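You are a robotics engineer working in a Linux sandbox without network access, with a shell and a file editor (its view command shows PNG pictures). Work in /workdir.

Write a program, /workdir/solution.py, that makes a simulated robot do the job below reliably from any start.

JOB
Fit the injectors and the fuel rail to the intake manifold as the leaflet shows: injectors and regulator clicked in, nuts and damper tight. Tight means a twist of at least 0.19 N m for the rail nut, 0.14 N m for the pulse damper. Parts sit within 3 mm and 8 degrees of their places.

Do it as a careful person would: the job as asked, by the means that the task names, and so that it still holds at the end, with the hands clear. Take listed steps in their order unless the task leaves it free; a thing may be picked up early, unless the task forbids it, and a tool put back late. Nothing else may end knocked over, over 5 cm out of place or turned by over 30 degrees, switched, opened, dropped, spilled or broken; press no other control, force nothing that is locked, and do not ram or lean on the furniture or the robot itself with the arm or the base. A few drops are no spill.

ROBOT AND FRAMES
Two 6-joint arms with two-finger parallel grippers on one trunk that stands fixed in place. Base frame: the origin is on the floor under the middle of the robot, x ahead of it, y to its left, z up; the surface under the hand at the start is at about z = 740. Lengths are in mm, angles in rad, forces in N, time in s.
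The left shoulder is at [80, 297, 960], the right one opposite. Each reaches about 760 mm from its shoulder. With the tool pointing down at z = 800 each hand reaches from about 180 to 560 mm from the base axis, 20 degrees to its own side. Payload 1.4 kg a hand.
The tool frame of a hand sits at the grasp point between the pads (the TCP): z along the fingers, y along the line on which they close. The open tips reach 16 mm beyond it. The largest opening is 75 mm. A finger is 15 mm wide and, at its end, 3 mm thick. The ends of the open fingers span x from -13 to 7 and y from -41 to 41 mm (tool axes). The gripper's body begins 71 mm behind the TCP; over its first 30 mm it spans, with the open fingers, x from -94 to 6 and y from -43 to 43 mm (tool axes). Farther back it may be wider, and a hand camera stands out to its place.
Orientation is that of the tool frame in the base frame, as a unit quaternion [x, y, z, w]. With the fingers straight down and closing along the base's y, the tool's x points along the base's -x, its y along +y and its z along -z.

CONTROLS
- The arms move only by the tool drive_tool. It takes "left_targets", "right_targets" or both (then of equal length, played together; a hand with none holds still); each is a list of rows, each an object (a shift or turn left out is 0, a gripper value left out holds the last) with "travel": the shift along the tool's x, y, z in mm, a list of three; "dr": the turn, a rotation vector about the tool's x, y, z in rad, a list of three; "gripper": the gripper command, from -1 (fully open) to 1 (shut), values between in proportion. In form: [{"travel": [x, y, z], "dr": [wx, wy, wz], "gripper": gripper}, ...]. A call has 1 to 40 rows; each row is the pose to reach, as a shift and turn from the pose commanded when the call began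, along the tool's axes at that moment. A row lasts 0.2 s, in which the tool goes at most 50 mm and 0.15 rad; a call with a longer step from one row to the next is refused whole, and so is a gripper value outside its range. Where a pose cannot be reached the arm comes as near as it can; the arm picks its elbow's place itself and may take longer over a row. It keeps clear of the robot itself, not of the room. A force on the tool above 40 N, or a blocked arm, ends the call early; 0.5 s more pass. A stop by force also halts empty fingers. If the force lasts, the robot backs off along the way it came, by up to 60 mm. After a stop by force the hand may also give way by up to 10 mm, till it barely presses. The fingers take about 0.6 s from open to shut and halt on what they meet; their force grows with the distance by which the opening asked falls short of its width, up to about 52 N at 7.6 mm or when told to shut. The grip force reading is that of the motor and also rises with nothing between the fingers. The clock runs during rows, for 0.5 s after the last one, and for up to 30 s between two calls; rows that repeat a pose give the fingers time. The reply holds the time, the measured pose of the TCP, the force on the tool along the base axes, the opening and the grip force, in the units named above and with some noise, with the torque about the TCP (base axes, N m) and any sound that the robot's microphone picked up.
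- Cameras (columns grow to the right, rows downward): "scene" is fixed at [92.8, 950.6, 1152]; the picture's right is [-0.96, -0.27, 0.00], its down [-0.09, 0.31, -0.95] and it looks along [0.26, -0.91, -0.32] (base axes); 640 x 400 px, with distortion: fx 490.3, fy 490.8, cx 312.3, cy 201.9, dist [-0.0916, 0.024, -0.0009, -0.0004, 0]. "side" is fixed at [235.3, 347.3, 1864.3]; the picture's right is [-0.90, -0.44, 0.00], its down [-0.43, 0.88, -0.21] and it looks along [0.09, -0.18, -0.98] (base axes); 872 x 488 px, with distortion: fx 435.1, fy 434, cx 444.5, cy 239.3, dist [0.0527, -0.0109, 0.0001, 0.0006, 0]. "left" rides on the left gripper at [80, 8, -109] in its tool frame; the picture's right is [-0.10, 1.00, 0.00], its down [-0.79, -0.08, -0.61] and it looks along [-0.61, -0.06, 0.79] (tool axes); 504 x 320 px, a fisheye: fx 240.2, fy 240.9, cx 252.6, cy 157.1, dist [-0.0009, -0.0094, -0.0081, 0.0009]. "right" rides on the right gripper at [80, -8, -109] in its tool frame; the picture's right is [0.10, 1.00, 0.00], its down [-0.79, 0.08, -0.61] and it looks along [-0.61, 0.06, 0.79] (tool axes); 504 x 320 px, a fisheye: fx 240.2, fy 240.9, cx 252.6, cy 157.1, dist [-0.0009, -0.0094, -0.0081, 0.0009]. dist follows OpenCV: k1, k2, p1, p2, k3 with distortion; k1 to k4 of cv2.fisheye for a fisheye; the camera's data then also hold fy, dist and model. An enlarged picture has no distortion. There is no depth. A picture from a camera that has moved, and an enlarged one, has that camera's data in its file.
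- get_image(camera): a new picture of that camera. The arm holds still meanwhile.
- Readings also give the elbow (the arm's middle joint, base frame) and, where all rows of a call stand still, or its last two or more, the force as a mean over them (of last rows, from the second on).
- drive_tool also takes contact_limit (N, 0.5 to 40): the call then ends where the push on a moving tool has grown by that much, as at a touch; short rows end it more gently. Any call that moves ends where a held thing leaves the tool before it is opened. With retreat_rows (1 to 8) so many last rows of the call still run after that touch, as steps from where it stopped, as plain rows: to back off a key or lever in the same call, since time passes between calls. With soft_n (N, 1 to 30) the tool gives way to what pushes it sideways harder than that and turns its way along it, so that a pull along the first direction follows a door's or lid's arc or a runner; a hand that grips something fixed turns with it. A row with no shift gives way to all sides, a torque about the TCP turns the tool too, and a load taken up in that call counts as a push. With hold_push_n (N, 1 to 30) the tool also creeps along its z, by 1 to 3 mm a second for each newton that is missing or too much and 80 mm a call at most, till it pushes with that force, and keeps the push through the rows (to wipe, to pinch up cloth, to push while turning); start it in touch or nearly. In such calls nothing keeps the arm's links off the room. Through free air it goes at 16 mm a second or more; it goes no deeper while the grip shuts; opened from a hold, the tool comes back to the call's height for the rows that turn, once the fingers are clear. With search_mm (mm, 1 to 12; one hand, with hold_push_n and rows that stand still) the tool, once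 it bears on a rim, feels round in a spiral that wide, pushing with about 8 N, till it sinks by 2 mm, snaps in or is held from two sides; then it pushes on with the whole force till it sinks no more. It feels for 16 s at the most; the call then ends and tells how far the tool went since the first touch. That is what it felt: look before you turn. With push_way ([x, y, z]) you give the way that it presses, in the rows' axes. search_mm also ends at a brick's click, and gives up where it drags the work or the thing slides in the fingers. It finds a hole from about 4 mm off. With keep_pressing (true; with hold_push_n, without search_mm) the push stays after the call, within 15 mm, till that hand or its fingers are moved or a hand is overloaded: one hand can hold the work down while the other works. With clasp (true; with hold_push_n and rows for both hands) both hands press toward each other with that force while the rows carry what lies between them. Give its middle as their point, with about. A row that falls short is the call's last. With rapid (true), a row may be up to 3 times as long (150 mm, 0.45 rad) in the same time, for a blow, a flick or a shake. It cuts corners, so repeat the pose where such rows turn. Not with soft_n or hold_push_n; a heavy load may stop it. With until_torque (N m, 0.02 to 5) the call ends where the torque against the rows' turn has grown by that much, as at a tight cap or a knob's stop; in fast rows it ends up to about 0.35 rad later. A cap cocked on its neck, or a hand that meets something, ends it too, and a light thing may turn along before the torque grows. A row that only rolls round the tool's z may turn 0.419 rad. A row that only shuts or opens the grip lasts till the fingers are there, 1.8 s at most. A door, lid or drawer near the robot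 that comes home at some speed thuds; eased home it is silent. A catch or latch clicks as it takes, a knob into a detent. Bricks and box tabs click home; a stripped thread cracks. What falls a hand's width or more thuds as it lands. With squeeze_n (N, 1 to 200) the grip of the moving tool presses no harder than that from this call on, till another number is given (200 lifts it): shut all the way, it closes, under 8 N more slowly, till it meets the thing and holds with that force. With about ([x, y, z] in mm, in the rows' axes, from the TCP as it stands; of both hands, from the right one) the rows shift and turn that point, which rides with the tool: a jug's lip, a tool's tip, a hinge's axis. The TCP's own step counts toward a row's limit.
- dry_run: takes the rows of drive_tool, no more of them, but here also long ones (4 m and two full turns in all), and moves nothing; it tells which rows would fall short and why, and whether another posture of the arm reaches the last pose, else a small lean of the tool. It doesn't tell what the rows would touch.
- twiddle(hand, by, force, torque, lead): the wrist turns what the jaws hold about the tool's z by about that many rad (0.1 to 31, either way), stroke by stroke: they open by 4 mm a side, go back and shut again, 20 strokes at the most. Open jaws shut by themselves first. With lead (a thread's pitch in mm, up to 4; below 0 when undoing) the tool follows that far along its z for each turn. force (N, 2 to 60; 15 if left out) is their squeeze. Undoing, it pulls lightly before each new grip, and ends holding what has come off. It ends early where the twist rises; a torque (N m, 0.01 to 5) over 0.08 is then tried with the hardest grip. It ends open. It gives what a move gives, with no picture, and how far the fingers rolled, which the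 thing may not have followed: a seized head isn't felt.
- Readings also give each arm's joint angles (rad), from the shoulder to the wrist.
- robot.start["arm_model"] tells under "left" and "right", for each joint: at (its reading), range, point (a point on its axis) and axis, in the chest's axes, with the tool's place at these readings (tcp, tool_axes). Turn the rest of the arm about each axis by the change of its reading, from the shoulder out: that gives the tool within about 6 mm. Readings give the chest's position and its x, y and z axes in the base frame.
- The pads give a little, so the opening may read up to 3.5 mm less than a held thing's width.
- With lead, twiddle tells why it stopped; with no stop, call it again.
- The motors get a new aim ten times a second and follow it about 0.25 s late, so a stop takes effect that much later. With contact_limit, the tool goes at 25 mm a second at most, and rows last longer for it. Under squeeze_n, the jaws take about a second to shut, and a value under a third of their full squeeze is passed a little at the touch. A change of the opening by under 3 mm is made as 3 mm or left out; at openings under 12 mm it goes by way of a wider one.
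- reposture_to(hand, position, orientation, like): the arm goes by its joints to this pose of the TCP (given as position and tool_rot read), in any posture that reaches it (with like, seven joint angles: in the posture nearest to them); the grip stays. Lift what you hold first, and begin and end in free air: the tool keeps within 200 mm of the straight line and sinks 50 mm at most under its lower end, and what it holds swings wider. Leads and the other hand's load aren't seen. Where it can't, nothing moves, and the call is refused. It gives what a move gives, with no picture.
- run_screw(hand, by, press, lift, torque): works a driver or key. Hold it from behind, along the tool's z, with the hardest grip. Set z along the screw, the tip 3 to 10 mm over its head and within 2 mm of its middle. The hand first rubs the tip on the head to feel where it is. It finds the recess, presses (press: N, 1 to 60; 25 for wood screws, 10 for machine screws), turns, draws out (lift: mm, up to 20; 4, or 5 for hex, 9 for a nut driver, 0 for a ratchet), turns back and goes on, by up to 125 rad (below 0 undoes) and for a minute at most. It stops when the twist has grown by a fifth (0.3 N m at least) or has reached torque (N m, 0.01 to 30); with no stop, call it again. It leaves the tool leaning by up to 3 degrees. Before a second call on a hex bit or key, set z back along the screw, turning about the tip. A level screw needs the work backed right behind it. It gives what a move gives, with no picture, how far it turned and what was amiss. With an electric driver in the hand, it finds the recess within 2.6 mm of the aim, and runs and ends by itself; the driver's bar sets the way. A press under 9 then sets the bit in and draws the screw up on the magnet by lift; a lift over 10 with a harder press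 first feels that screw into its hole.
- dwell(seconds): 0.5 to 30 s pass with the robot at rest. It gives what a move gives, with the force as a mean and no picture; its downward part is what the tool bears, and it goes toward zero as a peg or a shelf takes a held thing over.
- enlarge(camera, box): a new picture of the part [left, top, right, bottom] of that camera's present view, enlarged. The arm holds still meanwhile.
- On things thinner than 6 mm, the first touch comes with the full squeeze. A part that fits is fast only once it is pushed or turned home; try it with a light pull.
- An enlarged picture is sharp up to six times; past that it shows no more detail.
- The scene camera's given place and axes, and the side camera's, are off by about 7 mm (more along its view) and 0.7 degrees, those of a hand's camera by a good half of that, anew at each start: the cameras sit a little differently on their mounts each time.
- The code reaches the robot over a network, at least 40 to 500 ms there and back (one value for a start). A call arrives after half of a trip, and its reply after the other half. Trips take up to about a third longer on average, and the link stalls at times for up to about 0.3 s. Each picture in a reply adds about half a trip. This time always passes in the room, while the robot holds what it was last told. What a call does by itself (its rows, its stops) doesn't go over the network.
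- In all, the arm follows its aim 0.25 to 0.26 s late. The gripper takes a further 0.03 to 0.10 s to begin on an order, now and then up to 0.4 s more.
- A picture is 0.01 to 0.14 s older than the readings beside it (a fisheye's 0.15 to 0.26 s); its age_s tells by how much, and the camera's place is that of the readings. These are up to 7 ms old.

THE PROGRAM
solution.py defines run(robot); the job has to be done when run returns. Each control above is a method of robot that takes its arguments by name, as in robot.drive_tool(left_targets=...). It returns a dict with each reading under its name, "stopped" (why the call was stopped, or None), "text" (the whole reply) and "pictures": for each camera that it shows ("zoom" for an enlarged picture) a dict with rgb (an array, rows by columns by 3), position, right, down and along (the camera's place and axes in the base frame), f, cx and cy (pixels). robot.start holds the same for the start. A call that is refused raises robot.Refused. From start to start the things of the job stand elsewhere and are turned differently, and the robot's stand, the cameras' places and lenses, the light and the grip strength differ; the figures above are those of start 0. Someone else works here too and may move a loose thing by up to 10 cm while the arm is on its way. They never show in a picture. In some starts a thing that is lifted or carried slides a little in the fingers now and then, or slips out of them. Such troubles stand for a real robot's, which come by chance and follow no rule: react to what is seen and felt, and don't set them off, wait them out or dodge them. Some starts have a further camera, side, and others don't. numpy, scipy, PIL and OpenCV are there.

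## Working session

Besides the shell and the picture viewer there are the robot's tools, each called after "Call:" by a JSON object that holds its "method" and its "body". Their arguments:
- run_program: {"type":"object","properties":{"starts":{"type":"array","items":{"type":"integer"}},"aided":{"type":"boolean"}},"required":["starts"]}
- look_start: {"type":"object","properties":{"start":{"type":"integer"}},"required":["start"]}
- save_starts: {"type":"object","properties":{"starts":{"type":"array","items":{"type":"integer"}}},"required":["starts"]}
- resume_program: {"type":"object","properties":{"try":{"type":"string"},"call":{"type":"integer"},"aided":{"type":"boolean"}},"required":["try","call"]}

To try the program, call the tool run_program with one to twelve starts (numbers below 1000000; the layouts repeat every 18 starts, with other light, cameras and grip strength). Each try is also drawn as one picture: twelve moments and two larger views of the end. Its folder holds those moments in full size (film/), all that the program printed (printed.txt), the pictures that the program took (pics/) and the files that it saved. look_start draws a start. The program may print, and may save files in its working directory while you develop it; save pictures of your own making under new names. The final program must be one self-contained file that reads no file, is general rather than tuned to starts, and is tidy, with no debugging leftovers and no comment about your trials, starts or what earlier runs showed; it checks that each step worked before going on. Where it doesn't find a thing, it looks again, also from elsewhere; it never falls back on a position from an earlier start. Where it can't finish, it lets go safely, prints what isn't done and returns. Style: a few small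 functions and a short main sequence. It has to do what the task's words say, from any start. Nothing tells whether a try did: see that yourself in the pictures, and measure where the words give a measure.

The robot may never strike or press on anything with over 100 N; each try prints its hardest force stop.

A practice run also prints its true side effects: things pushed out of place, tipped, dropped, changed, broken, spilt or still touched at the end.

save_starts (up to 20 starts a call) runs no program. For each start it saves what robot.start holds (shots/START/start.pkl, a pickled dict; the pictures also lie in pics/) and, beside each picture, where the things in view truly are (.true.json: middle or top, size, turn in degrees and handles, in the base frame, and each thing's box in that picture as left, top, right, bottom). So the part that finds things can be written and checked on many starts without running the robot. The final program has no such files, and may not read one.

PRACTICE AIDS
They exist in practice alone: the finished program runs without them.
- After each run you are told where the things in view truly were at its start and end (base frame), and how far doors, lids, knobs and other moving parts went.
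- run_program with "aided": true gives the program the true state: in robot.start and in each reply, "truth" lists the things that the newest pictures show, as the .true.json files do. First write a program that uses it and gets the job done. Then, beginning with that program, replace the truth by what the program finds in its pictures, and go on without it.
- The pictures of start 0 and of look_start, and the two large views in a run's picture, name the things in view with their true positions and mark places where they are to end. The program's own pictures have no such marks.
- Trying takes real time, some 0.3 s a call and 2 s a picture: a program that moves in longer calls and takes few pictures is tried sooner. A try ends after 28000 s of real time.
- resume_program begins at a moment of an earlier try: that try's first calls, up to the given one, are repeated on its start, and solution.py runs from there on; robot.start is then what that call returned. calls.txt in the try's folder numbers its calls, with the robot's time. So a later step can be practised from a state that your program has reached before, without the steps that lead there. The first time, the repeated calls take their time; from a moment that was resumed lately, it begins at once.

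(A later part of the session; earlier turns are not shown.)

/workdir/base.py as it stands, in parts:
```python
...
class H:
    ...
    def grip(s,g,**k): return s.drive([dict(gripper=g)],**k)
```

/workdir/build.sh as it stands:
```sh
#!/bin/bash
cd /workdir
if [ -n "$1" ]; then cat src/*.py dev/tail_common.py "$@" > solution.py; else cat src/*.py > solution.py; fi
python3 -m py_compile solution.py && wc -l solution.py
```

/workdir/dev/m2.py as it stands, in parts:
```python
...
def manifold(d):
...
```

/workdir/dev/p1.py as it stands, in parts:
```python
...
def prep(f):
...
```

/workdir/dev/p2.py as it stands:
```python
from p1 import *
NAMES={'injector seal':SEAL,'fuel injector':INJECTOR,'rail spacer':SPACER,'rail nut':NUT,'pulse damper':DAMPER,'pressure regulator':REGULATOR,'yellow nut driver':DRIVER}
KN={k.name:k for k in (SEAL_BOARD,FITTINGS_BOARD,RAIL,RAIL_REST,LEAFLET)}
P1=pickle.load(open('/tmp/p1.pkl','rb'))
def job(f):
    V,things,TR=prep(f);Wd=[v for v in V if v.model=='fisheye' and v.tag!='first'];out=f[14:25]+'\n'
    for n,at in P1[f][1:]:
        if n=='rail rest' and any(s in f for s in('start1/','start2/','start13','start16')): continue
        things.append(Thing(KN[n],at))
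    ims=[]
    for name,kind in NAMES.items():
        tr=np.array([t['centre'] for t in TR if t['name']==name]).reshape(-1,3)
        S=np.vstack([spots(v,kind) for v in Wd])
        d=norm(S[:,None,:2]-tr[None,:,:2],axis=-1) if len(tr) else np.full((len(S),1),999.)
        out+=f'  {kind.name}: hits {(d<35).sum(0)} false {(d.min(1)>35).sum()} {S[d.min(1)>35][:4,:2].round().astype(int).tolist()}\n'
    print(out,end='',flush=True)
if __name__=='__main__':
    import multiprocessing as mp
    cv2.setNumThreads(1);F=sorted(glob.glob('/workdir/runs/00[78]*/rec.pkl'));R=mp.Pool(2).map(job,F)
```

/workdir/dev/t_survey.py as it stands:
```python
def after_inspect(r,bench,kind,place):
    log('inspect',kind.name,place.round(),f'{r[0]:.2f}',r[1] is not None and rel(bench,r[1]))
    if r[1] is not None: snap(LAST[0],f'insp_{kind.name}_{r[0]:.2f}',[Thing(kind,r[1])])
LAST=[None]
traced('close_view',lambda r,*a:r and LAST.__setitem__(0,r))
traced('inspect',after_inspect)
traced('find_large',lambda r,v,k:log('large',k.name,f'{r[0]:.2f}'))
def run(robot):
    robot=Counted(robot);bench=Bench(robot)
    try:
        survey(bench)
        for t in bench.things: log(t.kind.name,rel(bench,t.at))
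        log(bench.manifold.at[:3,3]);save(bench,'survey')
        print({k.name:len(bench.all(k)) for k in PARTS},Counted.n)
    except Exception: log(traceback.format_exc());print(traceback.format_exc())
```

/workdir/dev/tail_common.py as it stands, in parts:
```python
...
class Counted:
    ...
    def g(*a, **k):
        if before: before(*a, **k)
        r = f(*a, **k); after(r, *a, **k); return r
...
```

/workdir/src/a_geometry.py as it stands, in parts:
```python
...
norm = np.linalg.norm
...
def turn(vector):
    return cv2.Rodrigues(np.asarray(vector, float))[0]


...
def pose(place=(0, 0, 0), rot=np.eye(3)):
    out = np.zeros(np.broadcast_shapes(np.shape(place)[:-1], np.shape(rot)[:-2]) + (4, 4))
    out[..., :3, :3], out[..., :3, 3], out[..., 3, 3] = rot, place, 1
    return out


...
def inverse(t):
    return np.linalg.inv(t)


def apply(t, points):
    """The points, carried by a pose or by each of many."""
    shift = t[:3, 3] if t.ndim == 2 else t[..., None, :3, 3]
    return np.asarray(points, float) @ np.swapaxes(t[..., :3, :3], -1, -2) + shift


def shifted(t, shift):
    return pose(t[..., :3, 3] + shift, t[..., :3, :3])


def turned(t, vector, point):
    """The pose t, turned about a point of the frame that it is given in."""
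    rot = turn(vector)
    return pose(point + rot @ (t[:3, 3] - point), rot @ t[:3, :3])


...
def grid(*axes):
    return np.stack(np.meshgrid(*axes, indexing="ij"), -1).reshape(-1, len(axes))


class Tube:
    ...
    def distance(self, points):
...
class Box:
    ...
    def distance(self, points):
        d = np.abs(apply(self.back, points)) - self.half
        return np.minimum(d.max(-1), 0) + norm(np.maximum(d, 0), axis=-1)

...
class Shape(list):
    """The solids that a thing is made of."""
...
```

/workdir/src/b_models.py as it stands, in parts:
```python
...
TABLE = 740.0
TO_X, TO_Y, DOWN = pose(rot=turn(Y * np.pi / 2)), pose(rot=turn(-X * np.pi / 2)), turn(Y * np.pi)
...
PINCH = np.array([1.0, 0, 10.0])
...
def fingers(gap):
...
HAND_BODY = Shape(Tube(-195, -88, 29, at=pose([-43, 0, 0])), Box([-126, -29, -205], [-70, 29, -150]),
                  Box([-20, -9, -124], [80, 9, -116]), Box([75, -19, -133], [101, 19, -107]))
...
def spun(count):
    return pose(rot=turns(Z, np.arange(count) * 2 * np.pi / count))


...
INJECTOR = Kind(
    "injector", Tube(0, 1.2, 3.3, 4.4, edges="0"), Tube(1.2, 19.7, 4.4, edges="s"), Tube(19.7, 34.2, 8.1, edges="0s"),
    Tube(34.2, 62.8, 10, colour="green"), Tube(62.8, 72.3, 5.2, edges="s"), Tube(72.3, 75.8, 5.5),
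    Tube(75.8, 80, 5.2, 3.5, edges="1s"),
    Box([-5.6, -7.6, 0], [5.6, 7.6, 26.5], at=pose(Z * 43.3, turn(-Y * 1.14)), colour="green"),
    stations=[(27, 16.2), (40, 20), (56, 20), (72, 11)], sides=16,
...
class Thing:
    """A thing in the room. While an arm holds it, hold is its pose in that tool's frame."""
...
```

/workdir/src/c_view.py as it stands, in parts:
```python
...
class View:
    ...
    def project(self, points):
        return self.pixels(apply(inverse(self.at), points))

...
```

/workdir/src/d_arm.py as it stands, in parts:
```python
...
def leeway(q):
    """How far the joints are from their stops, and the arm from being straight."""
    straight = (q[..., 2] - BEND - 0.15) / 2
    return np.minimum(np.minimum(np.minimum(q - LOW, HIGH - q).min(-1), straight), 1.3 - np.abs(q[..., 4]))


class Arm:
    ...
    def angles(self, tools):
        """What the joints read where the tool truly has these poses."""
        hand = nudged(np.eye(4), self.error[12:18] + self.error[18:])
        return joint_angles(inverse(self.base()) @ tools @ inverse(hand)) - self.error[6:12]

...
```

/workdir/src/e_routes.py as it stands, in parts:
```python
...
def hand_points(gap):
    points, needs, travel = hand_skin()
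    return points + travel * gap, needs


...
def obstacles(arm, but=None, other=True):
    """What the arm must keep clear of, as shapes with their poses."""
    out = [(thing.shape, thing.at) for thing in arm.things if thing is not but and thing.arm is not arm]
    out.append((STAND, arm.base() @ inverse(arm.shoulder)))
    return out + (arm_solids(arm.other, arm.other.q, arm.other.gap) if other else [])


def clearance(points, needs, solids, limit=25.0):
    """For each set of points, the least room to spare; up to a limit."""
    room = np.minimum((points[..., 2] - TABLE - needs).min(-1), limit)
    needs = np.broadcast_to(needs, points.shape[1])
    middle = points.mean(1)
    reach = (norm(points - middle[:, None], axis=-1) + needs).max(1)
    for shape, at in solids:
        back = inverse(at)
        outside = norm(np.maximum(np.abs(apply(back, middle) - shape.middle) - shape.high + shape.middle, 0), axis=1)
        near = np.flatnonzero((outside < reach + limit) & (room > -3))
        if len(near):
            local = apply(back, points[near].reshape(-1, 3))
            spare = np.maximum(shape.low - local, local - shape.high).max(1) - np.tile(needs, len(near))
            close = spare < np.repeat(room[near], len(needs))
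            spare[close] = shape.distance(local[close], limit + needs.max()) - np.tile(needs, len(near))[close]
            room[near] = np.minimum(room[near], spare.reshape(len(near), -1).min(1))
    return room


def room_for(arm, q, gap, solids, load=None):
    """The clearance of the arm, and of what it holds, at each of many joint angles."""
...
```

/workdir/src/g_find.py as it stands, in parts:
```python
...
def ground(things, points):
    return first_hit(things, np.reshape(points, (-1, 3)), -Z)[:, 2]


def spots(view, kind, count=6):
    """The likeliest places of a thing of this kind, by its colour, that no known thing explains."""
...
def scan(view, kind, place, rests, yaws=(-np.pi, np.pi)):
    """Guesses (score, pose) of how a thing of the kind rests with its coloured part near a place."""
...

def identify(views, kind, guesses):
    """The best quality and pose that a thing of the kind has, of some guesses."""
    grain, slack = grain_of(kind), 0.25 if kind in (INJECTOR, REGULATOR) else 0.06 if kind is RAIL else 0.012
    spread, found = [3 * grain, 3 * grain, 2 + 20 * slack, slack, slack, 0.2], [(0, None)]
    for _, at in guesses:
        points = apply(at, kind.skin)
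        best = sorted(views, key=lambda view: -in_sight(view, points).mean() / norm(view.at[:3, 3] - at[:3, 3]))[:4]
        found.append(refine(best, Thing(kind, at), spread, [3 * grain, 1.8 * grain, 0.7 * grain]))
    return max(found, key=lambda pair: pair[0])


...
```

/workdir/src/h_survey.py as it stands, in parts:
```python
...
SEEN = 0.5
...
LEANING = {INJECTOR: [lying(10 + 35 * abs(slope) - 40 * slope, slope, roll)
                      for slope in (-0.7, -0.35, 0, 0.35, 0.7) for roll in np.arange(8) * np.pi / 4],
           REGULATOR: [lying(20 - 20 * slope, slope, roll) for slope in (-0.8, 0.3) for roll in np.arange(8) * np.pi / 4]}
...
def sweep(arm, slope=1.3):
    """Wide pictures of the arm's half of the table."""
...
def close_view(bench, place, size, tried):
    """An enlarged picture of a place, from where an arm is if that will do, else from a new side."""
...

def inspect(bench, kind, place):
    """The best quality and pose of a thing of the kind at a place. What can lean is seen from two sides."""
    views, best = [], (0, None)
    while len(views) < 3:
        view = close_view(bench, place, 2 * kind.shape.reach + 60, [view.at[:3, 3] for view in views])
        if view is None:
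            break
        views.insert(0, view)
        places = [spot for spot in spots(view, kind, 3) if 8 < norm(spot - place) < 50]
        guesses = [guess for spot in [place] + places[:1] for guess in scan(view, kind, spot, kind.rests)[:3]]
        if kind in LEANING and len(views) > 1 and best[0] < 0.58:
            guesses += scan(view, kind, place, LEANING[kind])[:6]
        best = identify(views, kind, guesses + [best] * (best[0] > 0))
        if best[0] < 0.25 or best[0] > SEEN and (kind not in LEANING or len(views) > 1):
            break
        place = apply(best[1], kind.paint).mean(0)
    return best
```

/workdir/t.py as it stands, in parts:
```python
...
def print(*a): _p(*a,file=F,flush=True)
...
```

Call:
{"method": "run_program", "body": {"starts": [0,2,9,16]}}

```text
start 0: the program ran to its end; ended at 190 s after 105 calls; force stops 0; side effects: none; picture: runs/009_start0/film.png
truly, at the start (base frame, mm): injector seal middle [427.0, 391.0, 772.0], turned -90.0 degrees; injector seal middle [452.0, 359.0, 772.0], turned -90.0 degrees; injector seal middle [428.0, 327.0, 772.0], turned -90.0 degrees; injector seal middle [452.0, 295.0, 772.0], turned -90.0 degrees; rail spacer middle [319.0, -248.0, 783.0], turned -103.0 degrees; rail spacer middle [308.0, -297.0, 783.0], turned -103.0 degrees; fuel rail middle [314.0, 38.0, 777.0], turned -90.0 degrees; fuel injector middle [364.0, 306.0, 749.0], turned -13.0 degrees; fuel injector middle [533.0, 253.0, 749.0], turned -42.0 degrees; fuel injector middle [297.0, 401.0, 749.0], turned -86.0 degrees; fuel injector middle [378.0, 73.0, 753.0], turned -173.0 degrees; rail nut middle [377.0, -261.0, 771.0], turned -103.0 degrees; rail nut middle [366.0, -310.0, 771.0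], turned -103.0 degrees; pressure regulator middle [573.0, -301.0, 758.0], turned 25.0 degrees; pulse damper middle [328.0, -346.0, 781.0], turned -103.0 degrees; yellow nut driver middle [441.0, -365.0, 808.0], turned -103.0 degrees
truly, at the end (base frame, mm): injector seal middle [427.0, 391.0, 772.0], turned -90.0 degrees; injector seal middle [452.0, 359.0, 772.0], turned -90.0 degrees; injector seal middle [428.0, 327.0, 772.0], turned -90.0 degrees; injector seal middle [452.0, 295.0, 772.0], turned -90.0 degrees; rail spacer middle [319.0, -248.0, 783.0], turned -103.0 degrees; rail spacer middle [308.0, -297.0, 783.0], turned -103.0 degrees; fuel rail middle [314.0, 38.0, 777.0], turned -90.0 degrees; fuel injector middle [364.0, 306.0, 749.0], turned -13.0 degrees; fuel injector middle [533.0, 253.0, 749.0], turned -42.0 degrees; fuel injector middle [297.0, 401.0, 749.0], turned -86.0 degrees; fuel injector middle [378.0, 73.0, 753.0], turned -173.0 degrees; rail nut middle [377.0, -261.0, 771.0], turned -103.0 degrees; rail nut middle [366.0, -310.0, 771.0], turned -103.0 degrees; pressure regulator middle [573.0, -301.0, 758.0], turned 25.0 degrees; pulse damper middle [328.0, -346.0, 781.0], turned -103.0 degrees; yellow nut driver middle [441.0, -365.0, 808.0], turned -103.0 degrees
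Traceback (most recent call last):
  File "solution.py", line 1332, in run
    survey(bench)
    ~~~~~~^^^^^^^
  File "solution.py", line 1194, in survey
    search(bench, kind, likely_places(bench, kind, bench.views))
    ~~~~~~^^^^^^^^^^^^^^^^^^^^^^^^^^^^^^^^^^^^^^^^^^^^^^^^^^^^^^
  File "solution.py", line 1217, in search
    quality, at = inspect(bench, kind, place)
                  ~~~~~~~^^^^^^^^^^^^^^^^^^^^
  File "solution.py", line 1320, in g
    r = f(*a, **k); after(r, *a, **k); return r
  File "solution.py", line 1251, in inspect
    best = identify(views, kind, guesses + [best] * (best[0] > 0))
                                           ~~~~~~~^~~~~~~~~~~~~~~
TypeError: can't multiply sequence by non-int of type 'numpy.bool'

start 2: the program ran to its end; ended at 139 s after 91 calls; force stops 0; side effects: none; picture: runs/009_start2/film.png
truly, at the start (base frame, mm): injector seal middle [490.0, 398.0, 772.0], turned -90.0 degrees; injector seal middle [514.0, 366.0, 772.0], turned -90.0 degrees; injector seal middle [490.0, 334.0, 772.0], turned -90.0 degrees; injector seal middle [514.0, 302.0, 772.0], turned -90.0 degrees; rail spacer middle [492.0, -224.0, 783.0], turned -90.0 degrees; rail spacer middle [492.0, -274.0, 783.0], turned -90.0 degrees; fuel rail middle [451.0, 80.0, 777.0], turned -95.0 degrees; fuel injector middle [666.0, 481.0, 749.0], turned 76.0 degrees; fuel injector middle [802.0, 445.0, 749.0], turned -67.0 degrees; fuel injector middle [528.0, 233.0, 760.0], turned 72.0 degrees; fuel injector middle [427.0, 424.0, 749.0], turned -8.0 degrees; rail nut middle [552.0, -224.0, 771.0], turned -90.0 degrees; rail nut middle [552.0, -274.0, 771.0], turned -90.0 degrees; pressure regulator middle [413.0, -177.0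, 758.0], turned -179.0 degrees; pulse damper middle [522.0, -317.0, 781.0], turned -90.0 degrees; fittings board middle [567.0, -269.0, 753.0], turned -90.0 degrees
truly, at the end (base frame, mm): injector seal middle [490.0, 398.0, 772.0], turned -90.0 degrees; injector seal middle [514.0, 366.0, 772.0], turned -90.0 degrees; injector seal middle [490.0, 334.0, 772.0], turned -90.0 degrees; injector seal middle [514.0, 302.0, 772.0], turned -90.0 degrees; rail spacer middle [492.0, -224.0, 783.0], turned -90.0 degrees; rail spacer middle [492.0, -274.0, 783.0], turned -90.0 degrees; fuel rail middle [451.0, 80.0, 777.0], turned -95.0 degrees; fuel injector middle [666.0, 481.0, 749.0], turned 76.0 degrees; fuel injector middle [802.0, 445.0, 749.0], turned -67.0 degrees; fuel injector middle [528.0, 233.0, 760.0], turned 72.0 degrees; fuel injector middle [427.0, 424.0, 749.0], turned -8.0 degrees; rail nut middle [552.0, -224.0, 771.0], turned -90.0 degrees; rail nut middle [552.0, -274.0, 771.0], turned -90.0 degrees; pressure regulator middle [413.0, -177.0, 758.0], turned -179.0 degrees; pulse damper middle [522.0, -317.0, 781.0], turned -90.0 degrees; fittings board middle [567.0, -269.0, 753.0], turned -90.0 degrees
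Traceback (most recent call last):
  File "solution.py", line 1332, in run
    survey(bench)
    ~~~~~~^^^^^^^
  File "solution.py", line 1194, in survey
    search(bench, kind, likely_places(bench, kind, bench.views))
    ~~~~~~^^^^^^^^^^^^^^^^^^^^^^^^^^^^^^^^^^^^^^^^^^^^^^^^^^^^^^
  File "solution.py", line 1217, in search
    quality, at = inspect(bench, kind, place)
                  ~~~~~~~^^^^^^^^^^^^^^^^^^^^
  File "solution.py", line 1320, in g
    r = f(*a, **k); after(r, *a, **k); return r
  File "solution.py", line 1251, in inspect
    best = identify(views, kind, guesses + [best] * (best[0] > 0))
                                           ~~~~~~~^~~~~~~~~~~~~~~
TypeError: can't multiply sequence by non-int of type 'numpy.bool'

start 9: the program ran to its end; ended at 133 s after 92 calls; force stops 0; side effects: none; picture: runs/009_start9/film.png
truly, at the start (base frame, mm): injector seal middle [503.0, 348.0, 772.0], turned -101.0 degrees; injector seal middle [520.0, 312.0, 772.0], turned -101.0 degrees; injector seal middle [491.0, 285.0, 772.0], turned -101.0 degrees; injector seal middle [508.0, 249.0, 772.0], turned -101.0 degrees; rail spacer middle [402.0, -336.0, 783.0], turned -109.0 degrees; rail spacer middle [385.0, -384.0, 783.0], turned -109.0 degrees; fuel rail middle [356.0, -8.0, 763.0], turned 81.0 degrees; fuel injector middle [383.0, 202.0, 749.0], turned -158.0 degrees; fuel injector middle [511.0, -37.0, 777.0], turned -89.0 degrees; fuel injector middle [576.0, 137.0, 755.0], turned 48.0 degrees; fuel injector middle [393.0, 345.0, 749.0], turned -158.0 degrees; rail nut middle [458.0, -356.0, 771.0], turned -109.0 degrees; rail nut middle [442.0, -403.0, 771.0], turned -109.0 degrees; pressure regulator middle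 [639.0, -349.0, 758.0], turned -7.0 degrees; pulse damper middle [400.0, -434.0, 781.0], turned -109.0 degrees; rail rest middle [334.0, 31.0, 754.0], turned -97.0 degrees
truly, at the end (base frame, mm): injector seal middle [503.0, 348.0, 772.0], turned -101.0 degrees; injector seal middle [520.0, 312.0, 772.0], turned -101.0 degrees; injector seal middle [491.0, 285.0, 772.0], turned -101.0 degrees; injector seal middle [508.0, 249.0, 772.0], turned -101.0 degrees; rail spacer middle [402.0, -336.0, 783.0], turned -109.0 degrees; rail spacer middle [385.0, -384.0, 783.0], turned -109.0 degrees; fuel rail middle [356.0, -8.0, 763.0], turned 81.0 degrees; fuel injector middle [383.0, 202.0, 749.0], turned -158.0 degrees; fuel injector middle [511.0, -37.0, 777.0], turned -89.0 degrees; fuel injector middle [576.0, 137.0, 755.0], turned 48.0 degrees; fuel injector middle [393.0, 345.0, 749.0], turned -158.0 degrees; rail nut middle [458.0, -356.0, 771.0], turned -109.0 degrees; rail nut middle [442.0, -403.0, 771.0], turned -109.0 degrees; pressure regulator middle [639.0, -349.0, 758.0], turned -7.0 degrees; pulse damper middle [400.0, -434.0, 781.0], turned -109.0 degrees; fittings board middle [458.0, -403.0, 753.0], turned -109.0 degrees
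Traceback (most recent call last):
  File "solution.py", line 1332, in run
    survey(bench)
    ~~~~~~^^^^^^^
  File "solution.py", line 1194, in survey
    search(bench, kind, likely_places(bench, kind, bench.views))
    ~~~~~~^^^^^^^^^^^^^^^^^^^^^^^^^^^^^^^^^^^^^^^^^^^^^^^^^^^^^^
  File "solution.py", line 1217, in search
    quality, at = inspect(bench, kind, place)
                  ~~~~~~~^^^^^^^^^^^^^^^^^^^^
  File "solution.py", line 1320, in g
    r = f(*a, **k); after(r, *a, **k); return r
  File "solution.py", line 1251, in inspect
    best = identify(views, kind, guesses + [best] * (best[0] > 0))
                                           ~~~~~~~^~~~~~~~~~~~~~~
TypeError: can't multiply sequence by non-int of type 'numpy.bool'

start 16: the program ran to its end; ended at 177 s after 94 calls; force stops 0; side effects: none; picture: runs/009_start16/film.png
truly, at the start (base frame, mm): injector seal middle [391.0, 428.0, 772.0], turned -87.0 degrees; injector seal middle [417.0, 397.0, 772.0], turned -87.0 degrees; injector seal middle [395.0, 364.0, 772.0], turned -87.0 degrees; injector seal middle [420.0, 334.0, 772.0], turned -87.0 degrees; rail spacer middle [403.0, -139.0, 783.0], turned -99.0 degrees; rail spacer middle [395.0, -188.0, 783.0], turned -99.0 degrees; fuel rail middle [393.0, 100.0, 777.0], turned -86.0 degrees; fuel injector middle [455.0, 252.0, 749.0], turned 161.0 degrees; fuel injector middle [697.0, 215.0, 750.0], turned 21.0 degrees; fuel injector middle [664.0, 382.0, 749.0], turned -83.0 degrees; fuel injector middle [648.0, 471.0, 749.0], turned 96.0 degrees; rail nut middle [462.0, -147.0, 771.0], turned -99.0 degrees; rail nut middle [455.0, -197.0, 771.0], turned -99.0 degrees; pressure regulator middle [534.0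, -334.0, 758.0], turned -85.0 degrees; pulse damper middle [419.0, -235.0, 781.0], turned -99.0 degrees; yellow nut driver middle [533.0, -246.0, 808.0], turned -99.0 degrees
truly, at the end (base frame, mm): injector seal middle [391.0, 428.0, 772.0], turned -87.0 degrees; injector seal middle [417.0, 397.0, 772.0], turned -87.0 degrees; injector seal middle [395.0, 364.0, 772.0], turned -87.0 degrees; injector seal middle [420.0, 334.0, 772.0], turned -87.0 degrees; rail spacer middle [403.0, -139.0, 783.0], turned -99.0 degrees; rail spacer middle [395.0, -188.0, 783.0], turned -99.0 degrees; fuel rail middle [393.0, 100.0, 777.0], turned -86.0 degrees; fuel injector middle [455.0, 252.0, 749.0], turned 161.0 degrees; fuel injector middle [697.0, 215.0, 750.0], turned 21.0 degrees; fuel injector middle [664.0, 382.0, 749.0], turned -83.0 degrees; fuel injector middle [648.0, 471.0, 749.0], turned 96.0 degrees; rail nut middle [462.0, -147.0, 771.0], turned -99.0 degrees; rail nut middle [455.0, -197.0, 771.0], turned -99.0 degrees; pressure regulator middle [534.0, -334.0, 758.0], turned -85.0 degrees; pulse damper middle [419.0, -235.0, 781.0], turned -99.0 degrees; yellow nut driver middle [533.0, -246.0, 808.0], turned -99.0 degrees
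Traceback (most recent call last):
  File "solution.py", line 1332, in run
    survey(bench)
    ~~~~~~^^^^^^^
  File "solution.py", line 1194, in survey
    search(bench, kind, likely_places(bench, kind, bench.views))
    ~~~~~~^^^^^^^^^^^^^^^^^^^^^^^^^^^^^^^^^^^^^^^^^^^^^^^^^^^^^^
  File "solution.py", line 1217, in search
    quality, at = inspect(bench, kind, place)
                  ~~~~~~~^^^^^^^^^^^^^^^^^^^^
  File "solution.py", line 1320, in g
    r = f(*a, **k); after(r, *a, **k); return r
  File "solution.py", line 1251, in inspect
    best = identify(views, kind, guesses + [best] * (best[0] > 0))
                                           ~~~~~~~^~~~~~~~~~~~~~~
TypeError: can't multiply sequence by non-int of type 'numpy.bool'
```

```bash
cd /workdir && sed -i 's/guesses + \[best\] \* (best\[0\] > 0))/guesses + ([best] if best[0] else []))/' src/h_survey.py && ./build.sh dev/t_survey.py && cat runs/009_start0/log.txt | head -20
```

```text
1336 solution.py
[  78    74] large seal board 0.81
[  78    82] large fittings board 0.77
[  78    91] large rail 0.73
[  78    95] large rail rest 0.73
[  81   104] inspect nut driver [ 429. -361.  835.] 0.60 [  19.6 -367.2   17.3] z[0. 0. 1.] x[-1. -0.  0.]
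[  84   106] inspect spacer [ 307. -244.  782.] 0.71 [-118.7 -298.    28.5] z[-0.01  0.01  1.  ] x[-1.   -0.   -0.01]
[  87   108] inspect spacer [ 433. -366.  782.] 0.17 [  19.2 -356.5   36. ] z[ 0.01 -1.   -0.01] x[-0.    0.01 -1.  ]
[  90   110] inspect spacer [ 444. -318.  782.] 0.05 [  56.3 -315.7   33.4] z[-1.   -0.01 -0.  ] x[ 0.  0. -1.]
[  93   112] inspect nut [ 365. -258.  771.] 0.70 [ -49.2 -262.5   28.6] z[0.01 0.   1.  ] x[-0.68 -0.73  0.01]
[  96   114] inspect nut [ 354. -307.  771.] 0.69 [ -59.6 -312.3   27.7] z[ 0.01 -0.    1.  ] x[-0.68 -0.74  0.  ]
[  99   117] inspect damper [ 316. -341.  792.] 0.60 [ -98.5 -347.7   27.3] z[0.   0.01 1.  ] x[-1.    0.01  0.  ]
[ 105   143] Traceback (most recent call last):
  File "solution.py", line 1332, in run
    survey(bench)
    ~~~~~~^^^^^^^
  File "solution.py", line 1194, in survey
    search(bench, kind, likely_places(bench, kind, bench.views))
    ~~~~~~^^^^^^^^^^^^^^^^^^^^^^^^^^^^^^^^^^^^^^^^^^^^^^^^^^^^^^
  File "solution.py", line 1217, in search
    quality, at = inspect(bench, kind, place)
```

Call:
{"method": "run_program", "body": {"starts": [0]}}

```text
start 0: the program ran to its end; ended at 307 s after 153 calls; force stops 0; side effects: none; picture: runs/010_start0/film.png
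truly, at the start (base frame, mm): injector seal middle [427.0, 391.0, 772.0], turned -90.0 degrees; injector seal middle [452.0, 359.0, 772.0], turned -90.0 degrees; injector seal middle [428.0, 327.0, 772.0], turned -90.0 degrees; injector seal middle [452.0, 295.0, 772.0], turned -90.0 degrees; rail spacer middle [319.0, -248.0, 783.0], turned -103.0 degrees; rail spacer middle [308.0, -297.0, 783.0], turned -103.0 degrees; fuel rail middle [314.0, 38.0, 777.0], turned -90.0 degrees; fuel injector middle [364.0, 306.0, 749.0], turned -13.0 degrees; fuel injector middle [533.0, 253.0, 749.0], turned -42.0 degrees; fuel injector middle [297.0, 401.0, 749.0], turned -86.0 degrees; fuel injector middle [378.0, 73.0, 753.0], turned -173.0 degrees; rail nut middle [377.0, -261.0, 771.0], turned -103.0 degrees; rail nut middle [366.0, -310.0, 771.0], turned -103.0 degrees; pressure regulator middle [573.0, -301.0, 758.0], turned 25.0 degrees; pulse damper middle [328.0, -346.0, 781.0], turned -103.0 degrees; yellow nut driver middle [441.0, -365.0, 808.0], turned -103.0 degrees
truly, at the end (base frame, mm): injector seal middle [427.0, 391.0, 772.0], turned -90.0 degrees; injector seal middle [452.0, 359.0, 772.0], turned -90.0 degrees; injector seal middle [428.0, 327.0, 772.0], turned -90.0 degrees; injector seal middle [452.0, 295.0, 772.0], turned -90.0 degrees; rail spacer middle [319.0, -248.0, 783.0], turned -103.0 degrees; rail spacer middle [308.0, -297.0, 783.0], turned -103.0 degrees; fuel rail middle [314.0, 38.0, 777.0], turned -90.0 degrees; fuel injector middle [364.0, 306.0, 749.0], turned -13.0 degrees; fuel injector middle [533.0, 253.0, 749.0], turned -42.0 degrees; fuel injector middle [297.0, 401.0, 749.0], turned -86.0 degrees; fuel injector middle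 [378.0, 73.0, 753.0], turned -173.0 degrees; rail nut middle [377.0, -261.0, 771.0], turned -103.0 degrees; rail nut middle [366.0, -310.0, 771.0], turned -103.0 degrees; pressure regulator middle [573.0, -301.0, 758.0], turned 25.0 degrees; pulse damper middle [328.0, -346.0, 781.0], turned -103.0 degrees; number three inlet cap middle [383.0, 560.0, 762.0], turned -90.0 degrees
{'seal': 4, 'injector': 4, 'spacer': 1, 'nut': 2, 'regulator': 1, 'damper': 1, 'rail': 1, 'nut driver': 1} 153
```

```bash
cd /workdir && cat runs/010_start0/log.txt | cut -c1-150
```

```text
[  78    57] large seal board 0.81
[  78    60] large fittings board 0.77
[  78    63] large rail 0.73
[  78    65] large rail rest 0.71
[  81    73] inspect nut driver [ 428. -363.  834.] 0.59 [  19.2 -367.3   17.1] z[-0.    0.01  1.  ] x[-1. -0. -0.]
[  84    75] inspect spacer [ 306. -246.  782.] 0.71 [-119.1 -297.7   29.1] z[-0.01  0.01  1.  ] x[-1.   -0.   -0.01]
[  87    77] inspect spacer [ 432. -368.  782.] 0.16 [  10.7 -358.3   34. ] z[ 0.53 -0.85  0.01] x[ 0. -0. -1.]
[  90    79] inspect spacer [ 443. -319.  782.] 0.05 [  55.4 -313.6   33.2] z[-0.98 -0.19  0.  ] x[-0. -0. -1.]
[  93    82] inspect nut [ 364. -259.  770.] 0.68 [ -49.7 -262.8   28.1] z[0.01 0.01 1.  ] x[-0.68 -0.73  0.01]
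[  96    83] inspect nut [ 353. -308.  771.] 0.69 [ -59.9 -311.9   27.3] z[ 0.01 -0.    1.  ] x[-0.67 -0.74  0.  ]
[  99    86] inspect damper [ 315. -343.  792.] 0.59 [ -98.6 -347.3   26.9] z[-0.    0.01  1.  ] x[-1.    0.01 -0.  ]
[ 105   114] inspect regulator [ 552. -298.  757.] 0.60 [ 137.2 -286.9   18.3] z[ 0.41 -0.88 -0.23] x[ 0.78  0.47 -0.42]
[ 109   120] inspect seal [412. 397. 773.] 0.79 [ 24.8 363.3  25.1] z[-0.01 -0.01  1.  ] x[-1.   -0.   -0.01]
[ 112   122] inspect seal [412. 333. 773.] 0.80 [  1.  331.7  25.5] z[ 0.   -0.01  1.  ] x[-1.  0.  0.]
[ 113   123] inspect seal [437. 302. 772.] 0.80 [ 26.  299.5  24.7] z[-0.01 -0.    1.  ] x[-1.   -0.   -0.01]
[ 116   125] inspect seal [583. 303. 772.] 0.13 [169.5 298.4  37.8] z[ 0.03 -1.    0.01] x[ 0.   -0.01 -1.  ]
[ 119   126] inspect seal [558. 334. 772.] 0.11 [145.6 324.3  37.4] z[ 0.98 -0.21 -0.01] x[-0.01  0.   -1.  ]
[ 120   127] inspect seal [582. 367. 773.] 0.09 [171.1 362.1  37.3] z[-0. -1.  0.] x[ 0. -0. -1.]
[ 123   129] inspect seal [558. 398. 773.] 0.10 [158.9 389.2  36.5] z[-0.99 -0.1   0.01] x[-0.01 -0.   -1.  ]
[ 126   130] inspect seal [430. 351. 772.] 0.20 [ 29.8 362.8  36.2] z[-0.47 -0.88 -0.01] x[ 0.01  0.01 -1.  ]
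[ 129   132] inspect seal [409. 397. 772.] 0.76 [  1.2 395.4  25.5] z[-0.04 -0.02  1.  ] x[-1.    0.02 -0.03]
[ 135   174] inspect injector [360.  67. 751.] 0.61 [-61.1 113.    8.2] z[ 0.13 -0.99  0.02] x[-0.93 -0.13 -0.34]
[ 141   188] inspect injector [515. 251. 751.] 0.63 [140.6 280.2   9.6] z[-0.66 -0.75 -0.01] x[ 0.74 -0.66  0.09]
[ 147   197] inspect injector [346. 305. 751.] 0.63 [-63.2 351.3  10.5] z[-0.22 -0.97 -0.  ] x[-0.97  0.22  0.07]
[ 153   205] inspect injector [273. 410. 751.] 0.58 [-94.3 417.8  11.4] z[-1.   -0.07  0.01] x[-0.06  0.99  0.09]
[ 153   205] manifold [0. 0. 0.] z[0. 0. 1.] x[1. 0. 0.]
[ 153   205] seal board [ 85.  346.1   0.5] z[ 0.   -0.01  1.  ] x[ 1.    0.01 -0.  ]
[ 153   205] fittings board [ -43.7 -311.1   -0.3] z[0.01 0.01 1.  ] x[ 0.98 -0.22 -0.  ]
[ 153   205] rail [-128.1   38.3   13.6] z[-0.  0.  1.] x[1. 0. 0.]
[ 153   205] rail rest [-125.    38.6   -1.6] z[ 0.01 -0.    1.  ] x[ 1.    0.   -0.01]
[ 153   205] leaflet [247.8 -12.7  -4.7] z[ 0.06 -0.01  1.  ] x[ 0.99 -0.16 -0.06]
[ 153   205] nut driver [  19.2 -367.3   17.1] z[-0.    0.01  1.  ] x[-1. -0. -0.]
[ 153   205] spacer [-119.1 -297.7   29.1] z[-0.01  0.01  1.  ] x[-1.   -0.   -0.01]
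[ 153   205] nut [ -49.7 -262.8   28.1] z[0.01 0.01 1.  ] x[-0.68 -0.73  0.01]
[ 153   205] nut [ -59.9 -311.9   27.3] z[ 0.01 -0.    1.  ] x[-0.67 -0.74  0.  ]
[ 153   205] damper [ -98.6 -347.3   26.9] z[-0.    0.01  1.  ] x[-1.    0.01 -0.  ]
[ 153   205] regulator [ 137.2 -286.9   18.3] z[ 0.41 -0.88 -0.23] x[ 0.78  0.47 -0.42]
[ 153   205] seal [ 24.8 363.3  25.1] z[-0.01 -0.01  1.  ] x[-1.   -0.   -0.01]
[ 153   205] seal [  1.  331.7  25.5] z[ 0.   -0.01  1.  ] x[-1.  0.  0.]
[ 153   205] seal [ 26.  299.5  24.7] z[-0.01 -0.    1.  ] x[-1.   -0.   -0.01]
[ 153   205] seal [  1.2 395.4  25.5] z[-0.04 -0.02  1.  ] x[-1.    0.02 -0.03]
[ 153   205] injector [-61.1 113.    8.2] z[ 0.13 -0.99  0.02] x[-0.93 -0.13 -0.34]
[ 153   205] injector [140.6 280.2   9.6] z[-0.66 -0.75 -0.01] x[ 0.74 -0.66  0.09]
[ 153   205] injector [-63.2 351.3  10.5] z[-0.22 -0.97 -0.  ] x[-0.97  0.22  0.07]
[ 153   205] injector [-94.3 417.8  11.4] z[-1.   -0.07  0.01] x[-0.06  0.99  0.09]
[ 153   205] [412.25   4.09 740.  ]
```

```bash
cd /workdir && python3 - <<'EOF'
p='src/h_survey.py';s=open(p).read()
a=s.index('def inspect(')
s=s[:a]+'''def recognise(views, kind, place, before):
    """The best quality and pose of a thing of the kind near a place, given the best one so far."""
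    best = identify(views, kind, scan(views[0], kind, place, kind.rests)[:3] + ([before] if before[0] else []))
    for spot in spots(views[0], kind, 3):
        if best[0] < SEEN and 6 < norm(spot - place) < 45:
            best = identify(views, kind, scan(views[0], kind, spot, kind.rests)[:2], best)
    if kind in LEANING and len(views) > 1 and 0.25 < best[0] < 0.56:
        heading = np.arctan2(best[1][1, 2], best[1][0, 2])
        for yaw in (heading, heading + np.pi):
            guesses = scan(views[0], kind, apply(best[1], kind.paint).mean(0), LEANING[kind], (yaw - 0.45, yaw + 0.45))
            best = identify(views, kind, guesses[:3], best)
    return best


def inspect(bench, kind, place):
    """The best quality and pose of a thing of the kind at a place. What can lean is seen from two sides."""
    views, best = [], (0, None)
    while len(views) < 3:
        view = close_view(bench, place, 2 * kind.shape.reach + 60, [view.at[:3, 3] for view in views])
        if view is None:
            break
        views.insert(0, view)
        best = recognise(views, kind, place, best)
        if best[0] < 0.25 or best[0] > SEEN and (kind not in LEANING or len(views) > 1):
            break
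        place = apply(best[1], kind.paint).mean(0)
    return best
'''
open(p,'w').write(s)
p='src/g_find.py';s=open(p).read()
s=s.replace('''def identify(views, kind, guesses):
    """The best quality and pose that a thing of the kind has, of some guesses."""''','''def identify(views, kind, guesses, known=(0, None)):
    """The best quality and pose that a thing of the kind has, of some guesses and one that is known."""''').replace("slack, slack, 0.2], [(0, None)]","slack, slack, 0.2], [known]")
open(p,'w').write(s)
EOF
cd dev && cat > prof.py <<'EOF'
from p2 import *
import cProfile,pstats
f=sorted(P1)[0];V,things,TR=prep(f)
for n,at in P1[f][1:]: things.append(Thing(KN[n],at))
Zs=[v for v in V if v.tag=='zoom'];Wd=[v for v in V if v.model=='fisheye' and v.tag!='first']
S=np.vstack([spots(v,INJECTOR) for v in Wd]);p=S[norm(S-[378,73,753],axis=1).argmin()];v=min(Zs,key=lambda v:norm(v.project(p)-v.size/2)+1000*(v.arm.side!='left'))
cProfile.run('g=scan(v,INJECTOR,p,INJECTOR.rests);g=scan(v,INJECTOR,p,LEANING[INJECTOR],(-2,-1.1));r=identify([v],INJECTOR,g[:6])','/tmp/pr');print(r[0])
pstats.Stats('/tmp/pr').sort_stats('cumtime').print_stats(16)
EOF
OMP_NUM_THREADS=1 python3 prof.py | cut -c1-130 | tail -24
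```

```text
         2710939 function calls in 5.827 seconds

   Ordered by: cumulative time
   List reduced from 259 to 16 due to restriction <16>

   ncalls  tottime  percall  cumtime  percall filename:lineno(function)
        1    0.000    0.000    5.827    5.827 {built-in method builtins.exec}
        1    0.000    0.000    5.827    5.827 <string>:1(<module>)
        2    0.033    0.016    5.495    2.747 /workdir/src/g_find.py:76(scan)
      500    0.044    0.000    3.466    0.007 /workdir/src/c_view.py:61(__init__)
      698    0.911    0.001    2.187    0.003 /workdir/src/a_geometry.py:228(hides)
      482    0.519    0.001    1.313    0.003 /workdir/src/f_sight.py:26(edge_scores)
    36151    0.579    0.000    0.951    0.000 /workdir/src/a_geometry.py:118(distance)
     3500    0.220    0.000    0.629    0.000 /workdir/src/a_geometry.py:127(outline)
    49110    0.596    0.000    0.596    0.000 {method 'reduce' of 'numpy.ufunc' objects}
     1012    0.161    0.000    0.571    0.001 /workdir/src/c_view.py:46(inside)
      500    0.081    0.000    0.424    0.001 /workdir/src/a_geometry.py:163(outline)
     1304    0.003    0.000    0.412    0.000 {method 'all' of 'numpy.ndarray' objects}
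    57929    0.268    0.000    0.368    0.000 /workdir/src/a_geometry.py:54(apply)
```

```bash
cd /workdir && cat > src/i_plan.py <<'EOF'


# ---------------------------------------------------------------- choosing grips

BACK, SLACK, LIFT = 40.0, 14.0, 30.0
PASSING, NEVER = 4.0, np.inf


@functools.lru_cache(maxsize=None)
def hand_shape(width):
    """The hand with its fingers anywhere between gripping a width and standing open round it."""
    return Shape(*fingers(width), *fingers(width + SLACK / 2)[:4], *fingers(width + SLACK), *HAND_BODY)


@functools.lru_cache(maxsize=None)
def grasps(kind):
    """The tool's poses, in a thing's frame, in which the fingers can grip it, and the widths that they grip."""
    tilts = np.arange(-10, 11) * 0.3 if kind.sides > 1 else np.arange(-1, 10) * 0.15
    tools, widths = [], []
    for (height, width), side, tilt in itertools.product(kind.stations, spun(kind.sides), tilts):
        tool = kind.spine @ side @ pose(Z * height, DOWN @ turn(-Y * tilt)) @ pose(-PINCH)
        if hand_shape(width).distance(apply(inverse(tool), kind.skin), 1).min() > -0.4:
            tools.append(tool)
            widths.append(width)
    return np.array(tools), np.array(widths, float)


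def strain(arm, *stages):
    """What it costs the arm to take the tool through some poses, of which there may be many alternatives."""
    ease = np.min([leeway(arm.angles(tools)) for tools in stages], 0)
    return np.where(ease > 0.05, 0.12 / np.maximum(ease, 0.05), NEVER)


def effort(arm, thing, tools, widths, lift):
    """What it costs to grip or let go of a resting thing, for each of many poses of the tool."""
    stages = [tools, tools @ pose(-Z * BACK), shifted(tools, Z * lift)]
    cost, widths = strain(arm, *stages), np.broadcast_to(widths, tools.shape[:-2])
    solids, room = obstacles(arm, thing, False), np.full(cost.shape, 25.0)
    for width in np.unique(widths):
        for stage, gap in zip([tools] + stages, np.round([width, width + SLACK, width + SLACK, width])):
            live = (cost < NEVER) & (widths == width) & (room > -1)
            if live.any():
                room[live] = np.minimum(room[live], room_for(arm, arm.angles(stage[live]), gap, solids))
    lean = np.arccos(np.clip(-tools[..., 2, 2], -1, 1))
    return np.where(room > -1, cost + 5 / (np.maximum(room, -1) + 2) + lean ** 2, NEVER)


@functools.lru_cache(maxsize=None)
def meeting_poses():
    """Poses in the air between the arms, in which a thing's middle may change hands."""
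    chance = np.random.default_rng(0)
    return pose(chance.uniform([300, -70, 930], [480, 70, 1080], (1200, 3)), Rotation.random(1200, chance).as_matrix())


def meeting_strain(arm, tools):
    """The strain of an arm that meets the other one; it keeps high and to its own side."""
    rear = apply(tools, [[-43, 0, -195], [90, 0, -120]])
    fine = (rear[..., 2].min(-1) > TABLE + 200) & (rear[..., 0, 1] * arm.sign > 40)
    cost = np.full(fine.shape, NEVER)
    cost[fine] = strain(arm, tools[fine], tools[fine] @ pose(-Z * BACK))
    return cost


def handovers(arm, kind, grasp, width):
    """For each grasp of the other arm, the cost of taking over a thing that is held so, and the thing's pose."""
    tools, widths = grasps(kind)
    places = meeting_poses() @ pose(-kind.shape.middle)
    giving = meeting_strain(arm, places @ grasp)
    best = np.argsort(giving)[:150]
    costs = giving[best, None] + meeting_strain(arm.other, places[best, None] @ tools)
    cost = costs.min(0) + PASSING
    for taken in np.unique(widths):
        live = (cost < NEVER) & (widths == taken)
        for gap in (taken, taken + SLACK):
            hand, needs = hand_points(gap)
            if live.any():
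                room = clearance(apply(tools[live], hand), needs, [(hand_shape(width), grasp)], floor=-np.inf)
                cost[live] += np.where(room > 2, 4 / np.maximum(room, 2), NEVER)
            live &= cost < NEVER
    return cost, places[best[costs.argmin(0)]]


def free_spots(bench, thing):
    """Places before the manifold, or on it, where a small thing can stand for the other arm to take."""
    points = apply(bench.manifold.at, grid(range(-150, 1, 15), range(-176, 177, 22), [400]))
    ring = (thing.shape.high[0] + 3) * spun(8)[:, :3, 0]
    levels = ground(bench.things, points[:, None] + ring).reshape(len(points), -1)
    points[:, 2] = levels.max(1)
    others = [(other.shape, other.at) for other in bench.things if other is not thing]
    room = clearance(points[:, None] + grid([0], [0], [30, 60]), 0.0, others, 30)
    cost = np.abs(points[:, 1]) / 50 + points[:, 0] / 100 - room / 4
    return pose([points[i] for i in np.argsort(cost) if np.ptp(levels[i]) < 1 and room[i] > 20][:6])


class Plan:
    """The cheapest ways to bring a thing to one of some seats: at once, or by way of the other hand.

    A thing that is to be screwed on needs a grip that can turn it by a sweep.
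    """

    def __init__(self, bench, thing, seats, lift, sweep=0.0):
        self.bench, self.thing, self.kind, self.lift, self.sweep = bench, thing, thing.kind, lift, sweep
        self.seats = (seats[:, None] @ (spun(24) if len(self.kind.twins) == 6 else self.kind.twins)).reshape(-1, 4, 4)
        self.tools, self.widths = grasps(self.kind)
        self.finish = {arm: self.finishing(arm, self.tools, self.widths).min(0) for arm in bench.arms}
        self.value = dict(self.finish)
        for arm in bench.arms:
            for i in np.argsort(self.finish[arm])[:3]:
                if self.kind.sides > 1 and self.finish[arm][i] < NEVER:
                    further = self.finish[arm][i] + handovers(arm, self.kind, self.tools[i], self.widths[i])[0]
                    self.value[arm.other] = np.minimum(self.value[arm.other], further)

    def finishing(self, arm, tools, widths):
        """For each seat and grasp, the cost of fitting the thing."""
        turnings = [turned(np.eye(4), -Z * a, np.zeros(3)) for a in np.unique([0, self.sweep])]
        return np.max([effort(arm, self.thing, (self.seats @ t)[:, None] @ tools, widths, self.lift) for t in turnings], 0)

    @functools.cached_property
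    def stands(self):
        """Poses in which the thing can be set down, and for each arm the cost of going on from there."""
        stands = (free_spots(self.bench, self.thing)[:, None] @ self.kind.twins)
        tools = stands[:, :, None] @ self.tools
        return stands, {arm: (effort(arm, self.thing, tools, self.widths, LIFT) + self.finish[arm]).min((1, 2))
                        for arm in self.bench.arms}

    def passing(self, arm, grasp, width):
        """The cheapest way to give the thing to the other arm: its cost, the thing's pose and that arm's grasp."""
        if self.kind.sides > 1:
            cost, places = handovers(arm, self.kind, grasp, width)
            i = (cost + self.value[arm.other]).argmin()
            return cost[i] + self.value[arm.other][i], places[i], i
        stands, onward = self.stands
        cost = effort(arm, self.thing, stands @ grasp, width, LIFT) + onward[arm.other][:, None] + PASSING
        return cost.min(), stands.reshape(-1, 4, 4)[cost.argmin()], None

    def pick(self, thing):
        """The cheapest way to take up a thing: its cost, the arm, the grasp and its width."""
        tools, options, best = self.kind.twins[:, None] @ self.tools, [], (NEVER, None, None, None)
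        for arm in self.bench.arms:
            cost = effort(arm, thing, thing.at @ tools, self.widths, LIFT)
            options += [(cost[twin, i], arm, twin, i) for i, twin in enumerate(cost.argmin(0)) if cost[twin, i] < NEVER]
        least = {arm: PASSING + self.value[arm.other].min() for arm in self.bench.arms}
        options.sort(key=lambda option: option[0] + min(self.finish[option[1]][option[3]], least[option[1]]))
        for count, (cost, arm, twin, i) in enumerate(options):
            onward = self.finish[arm][i]
            if least[arm] < min(onward, best[0] - cost) and (count < 12 or best[0] == NEVER):
                onward = min(onward, self.passing(arm, self.tools[i], self.widths[i])[0])
            if cost + onward < best[0]:
                best = cost + onward, arm, tools[twin, i], self.widths[i]
        return best
EOF
python3 - <<'EOF'
p='/workdir/src/e_routes.py';s=open(p).read()
s=s.replace('def clearance(points, needs, solids, limit=25.0):','def clearance(points, needs, solids, limit=25.0, floor=TABLE):').replace('(points[..., 2] - TABLE - needs)','(points[..., 2] - floor - needs)')
open(p,'w').write(s)
EOF
./build.sh dev/t_survey.py
```

```text
1496 solution.py
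```

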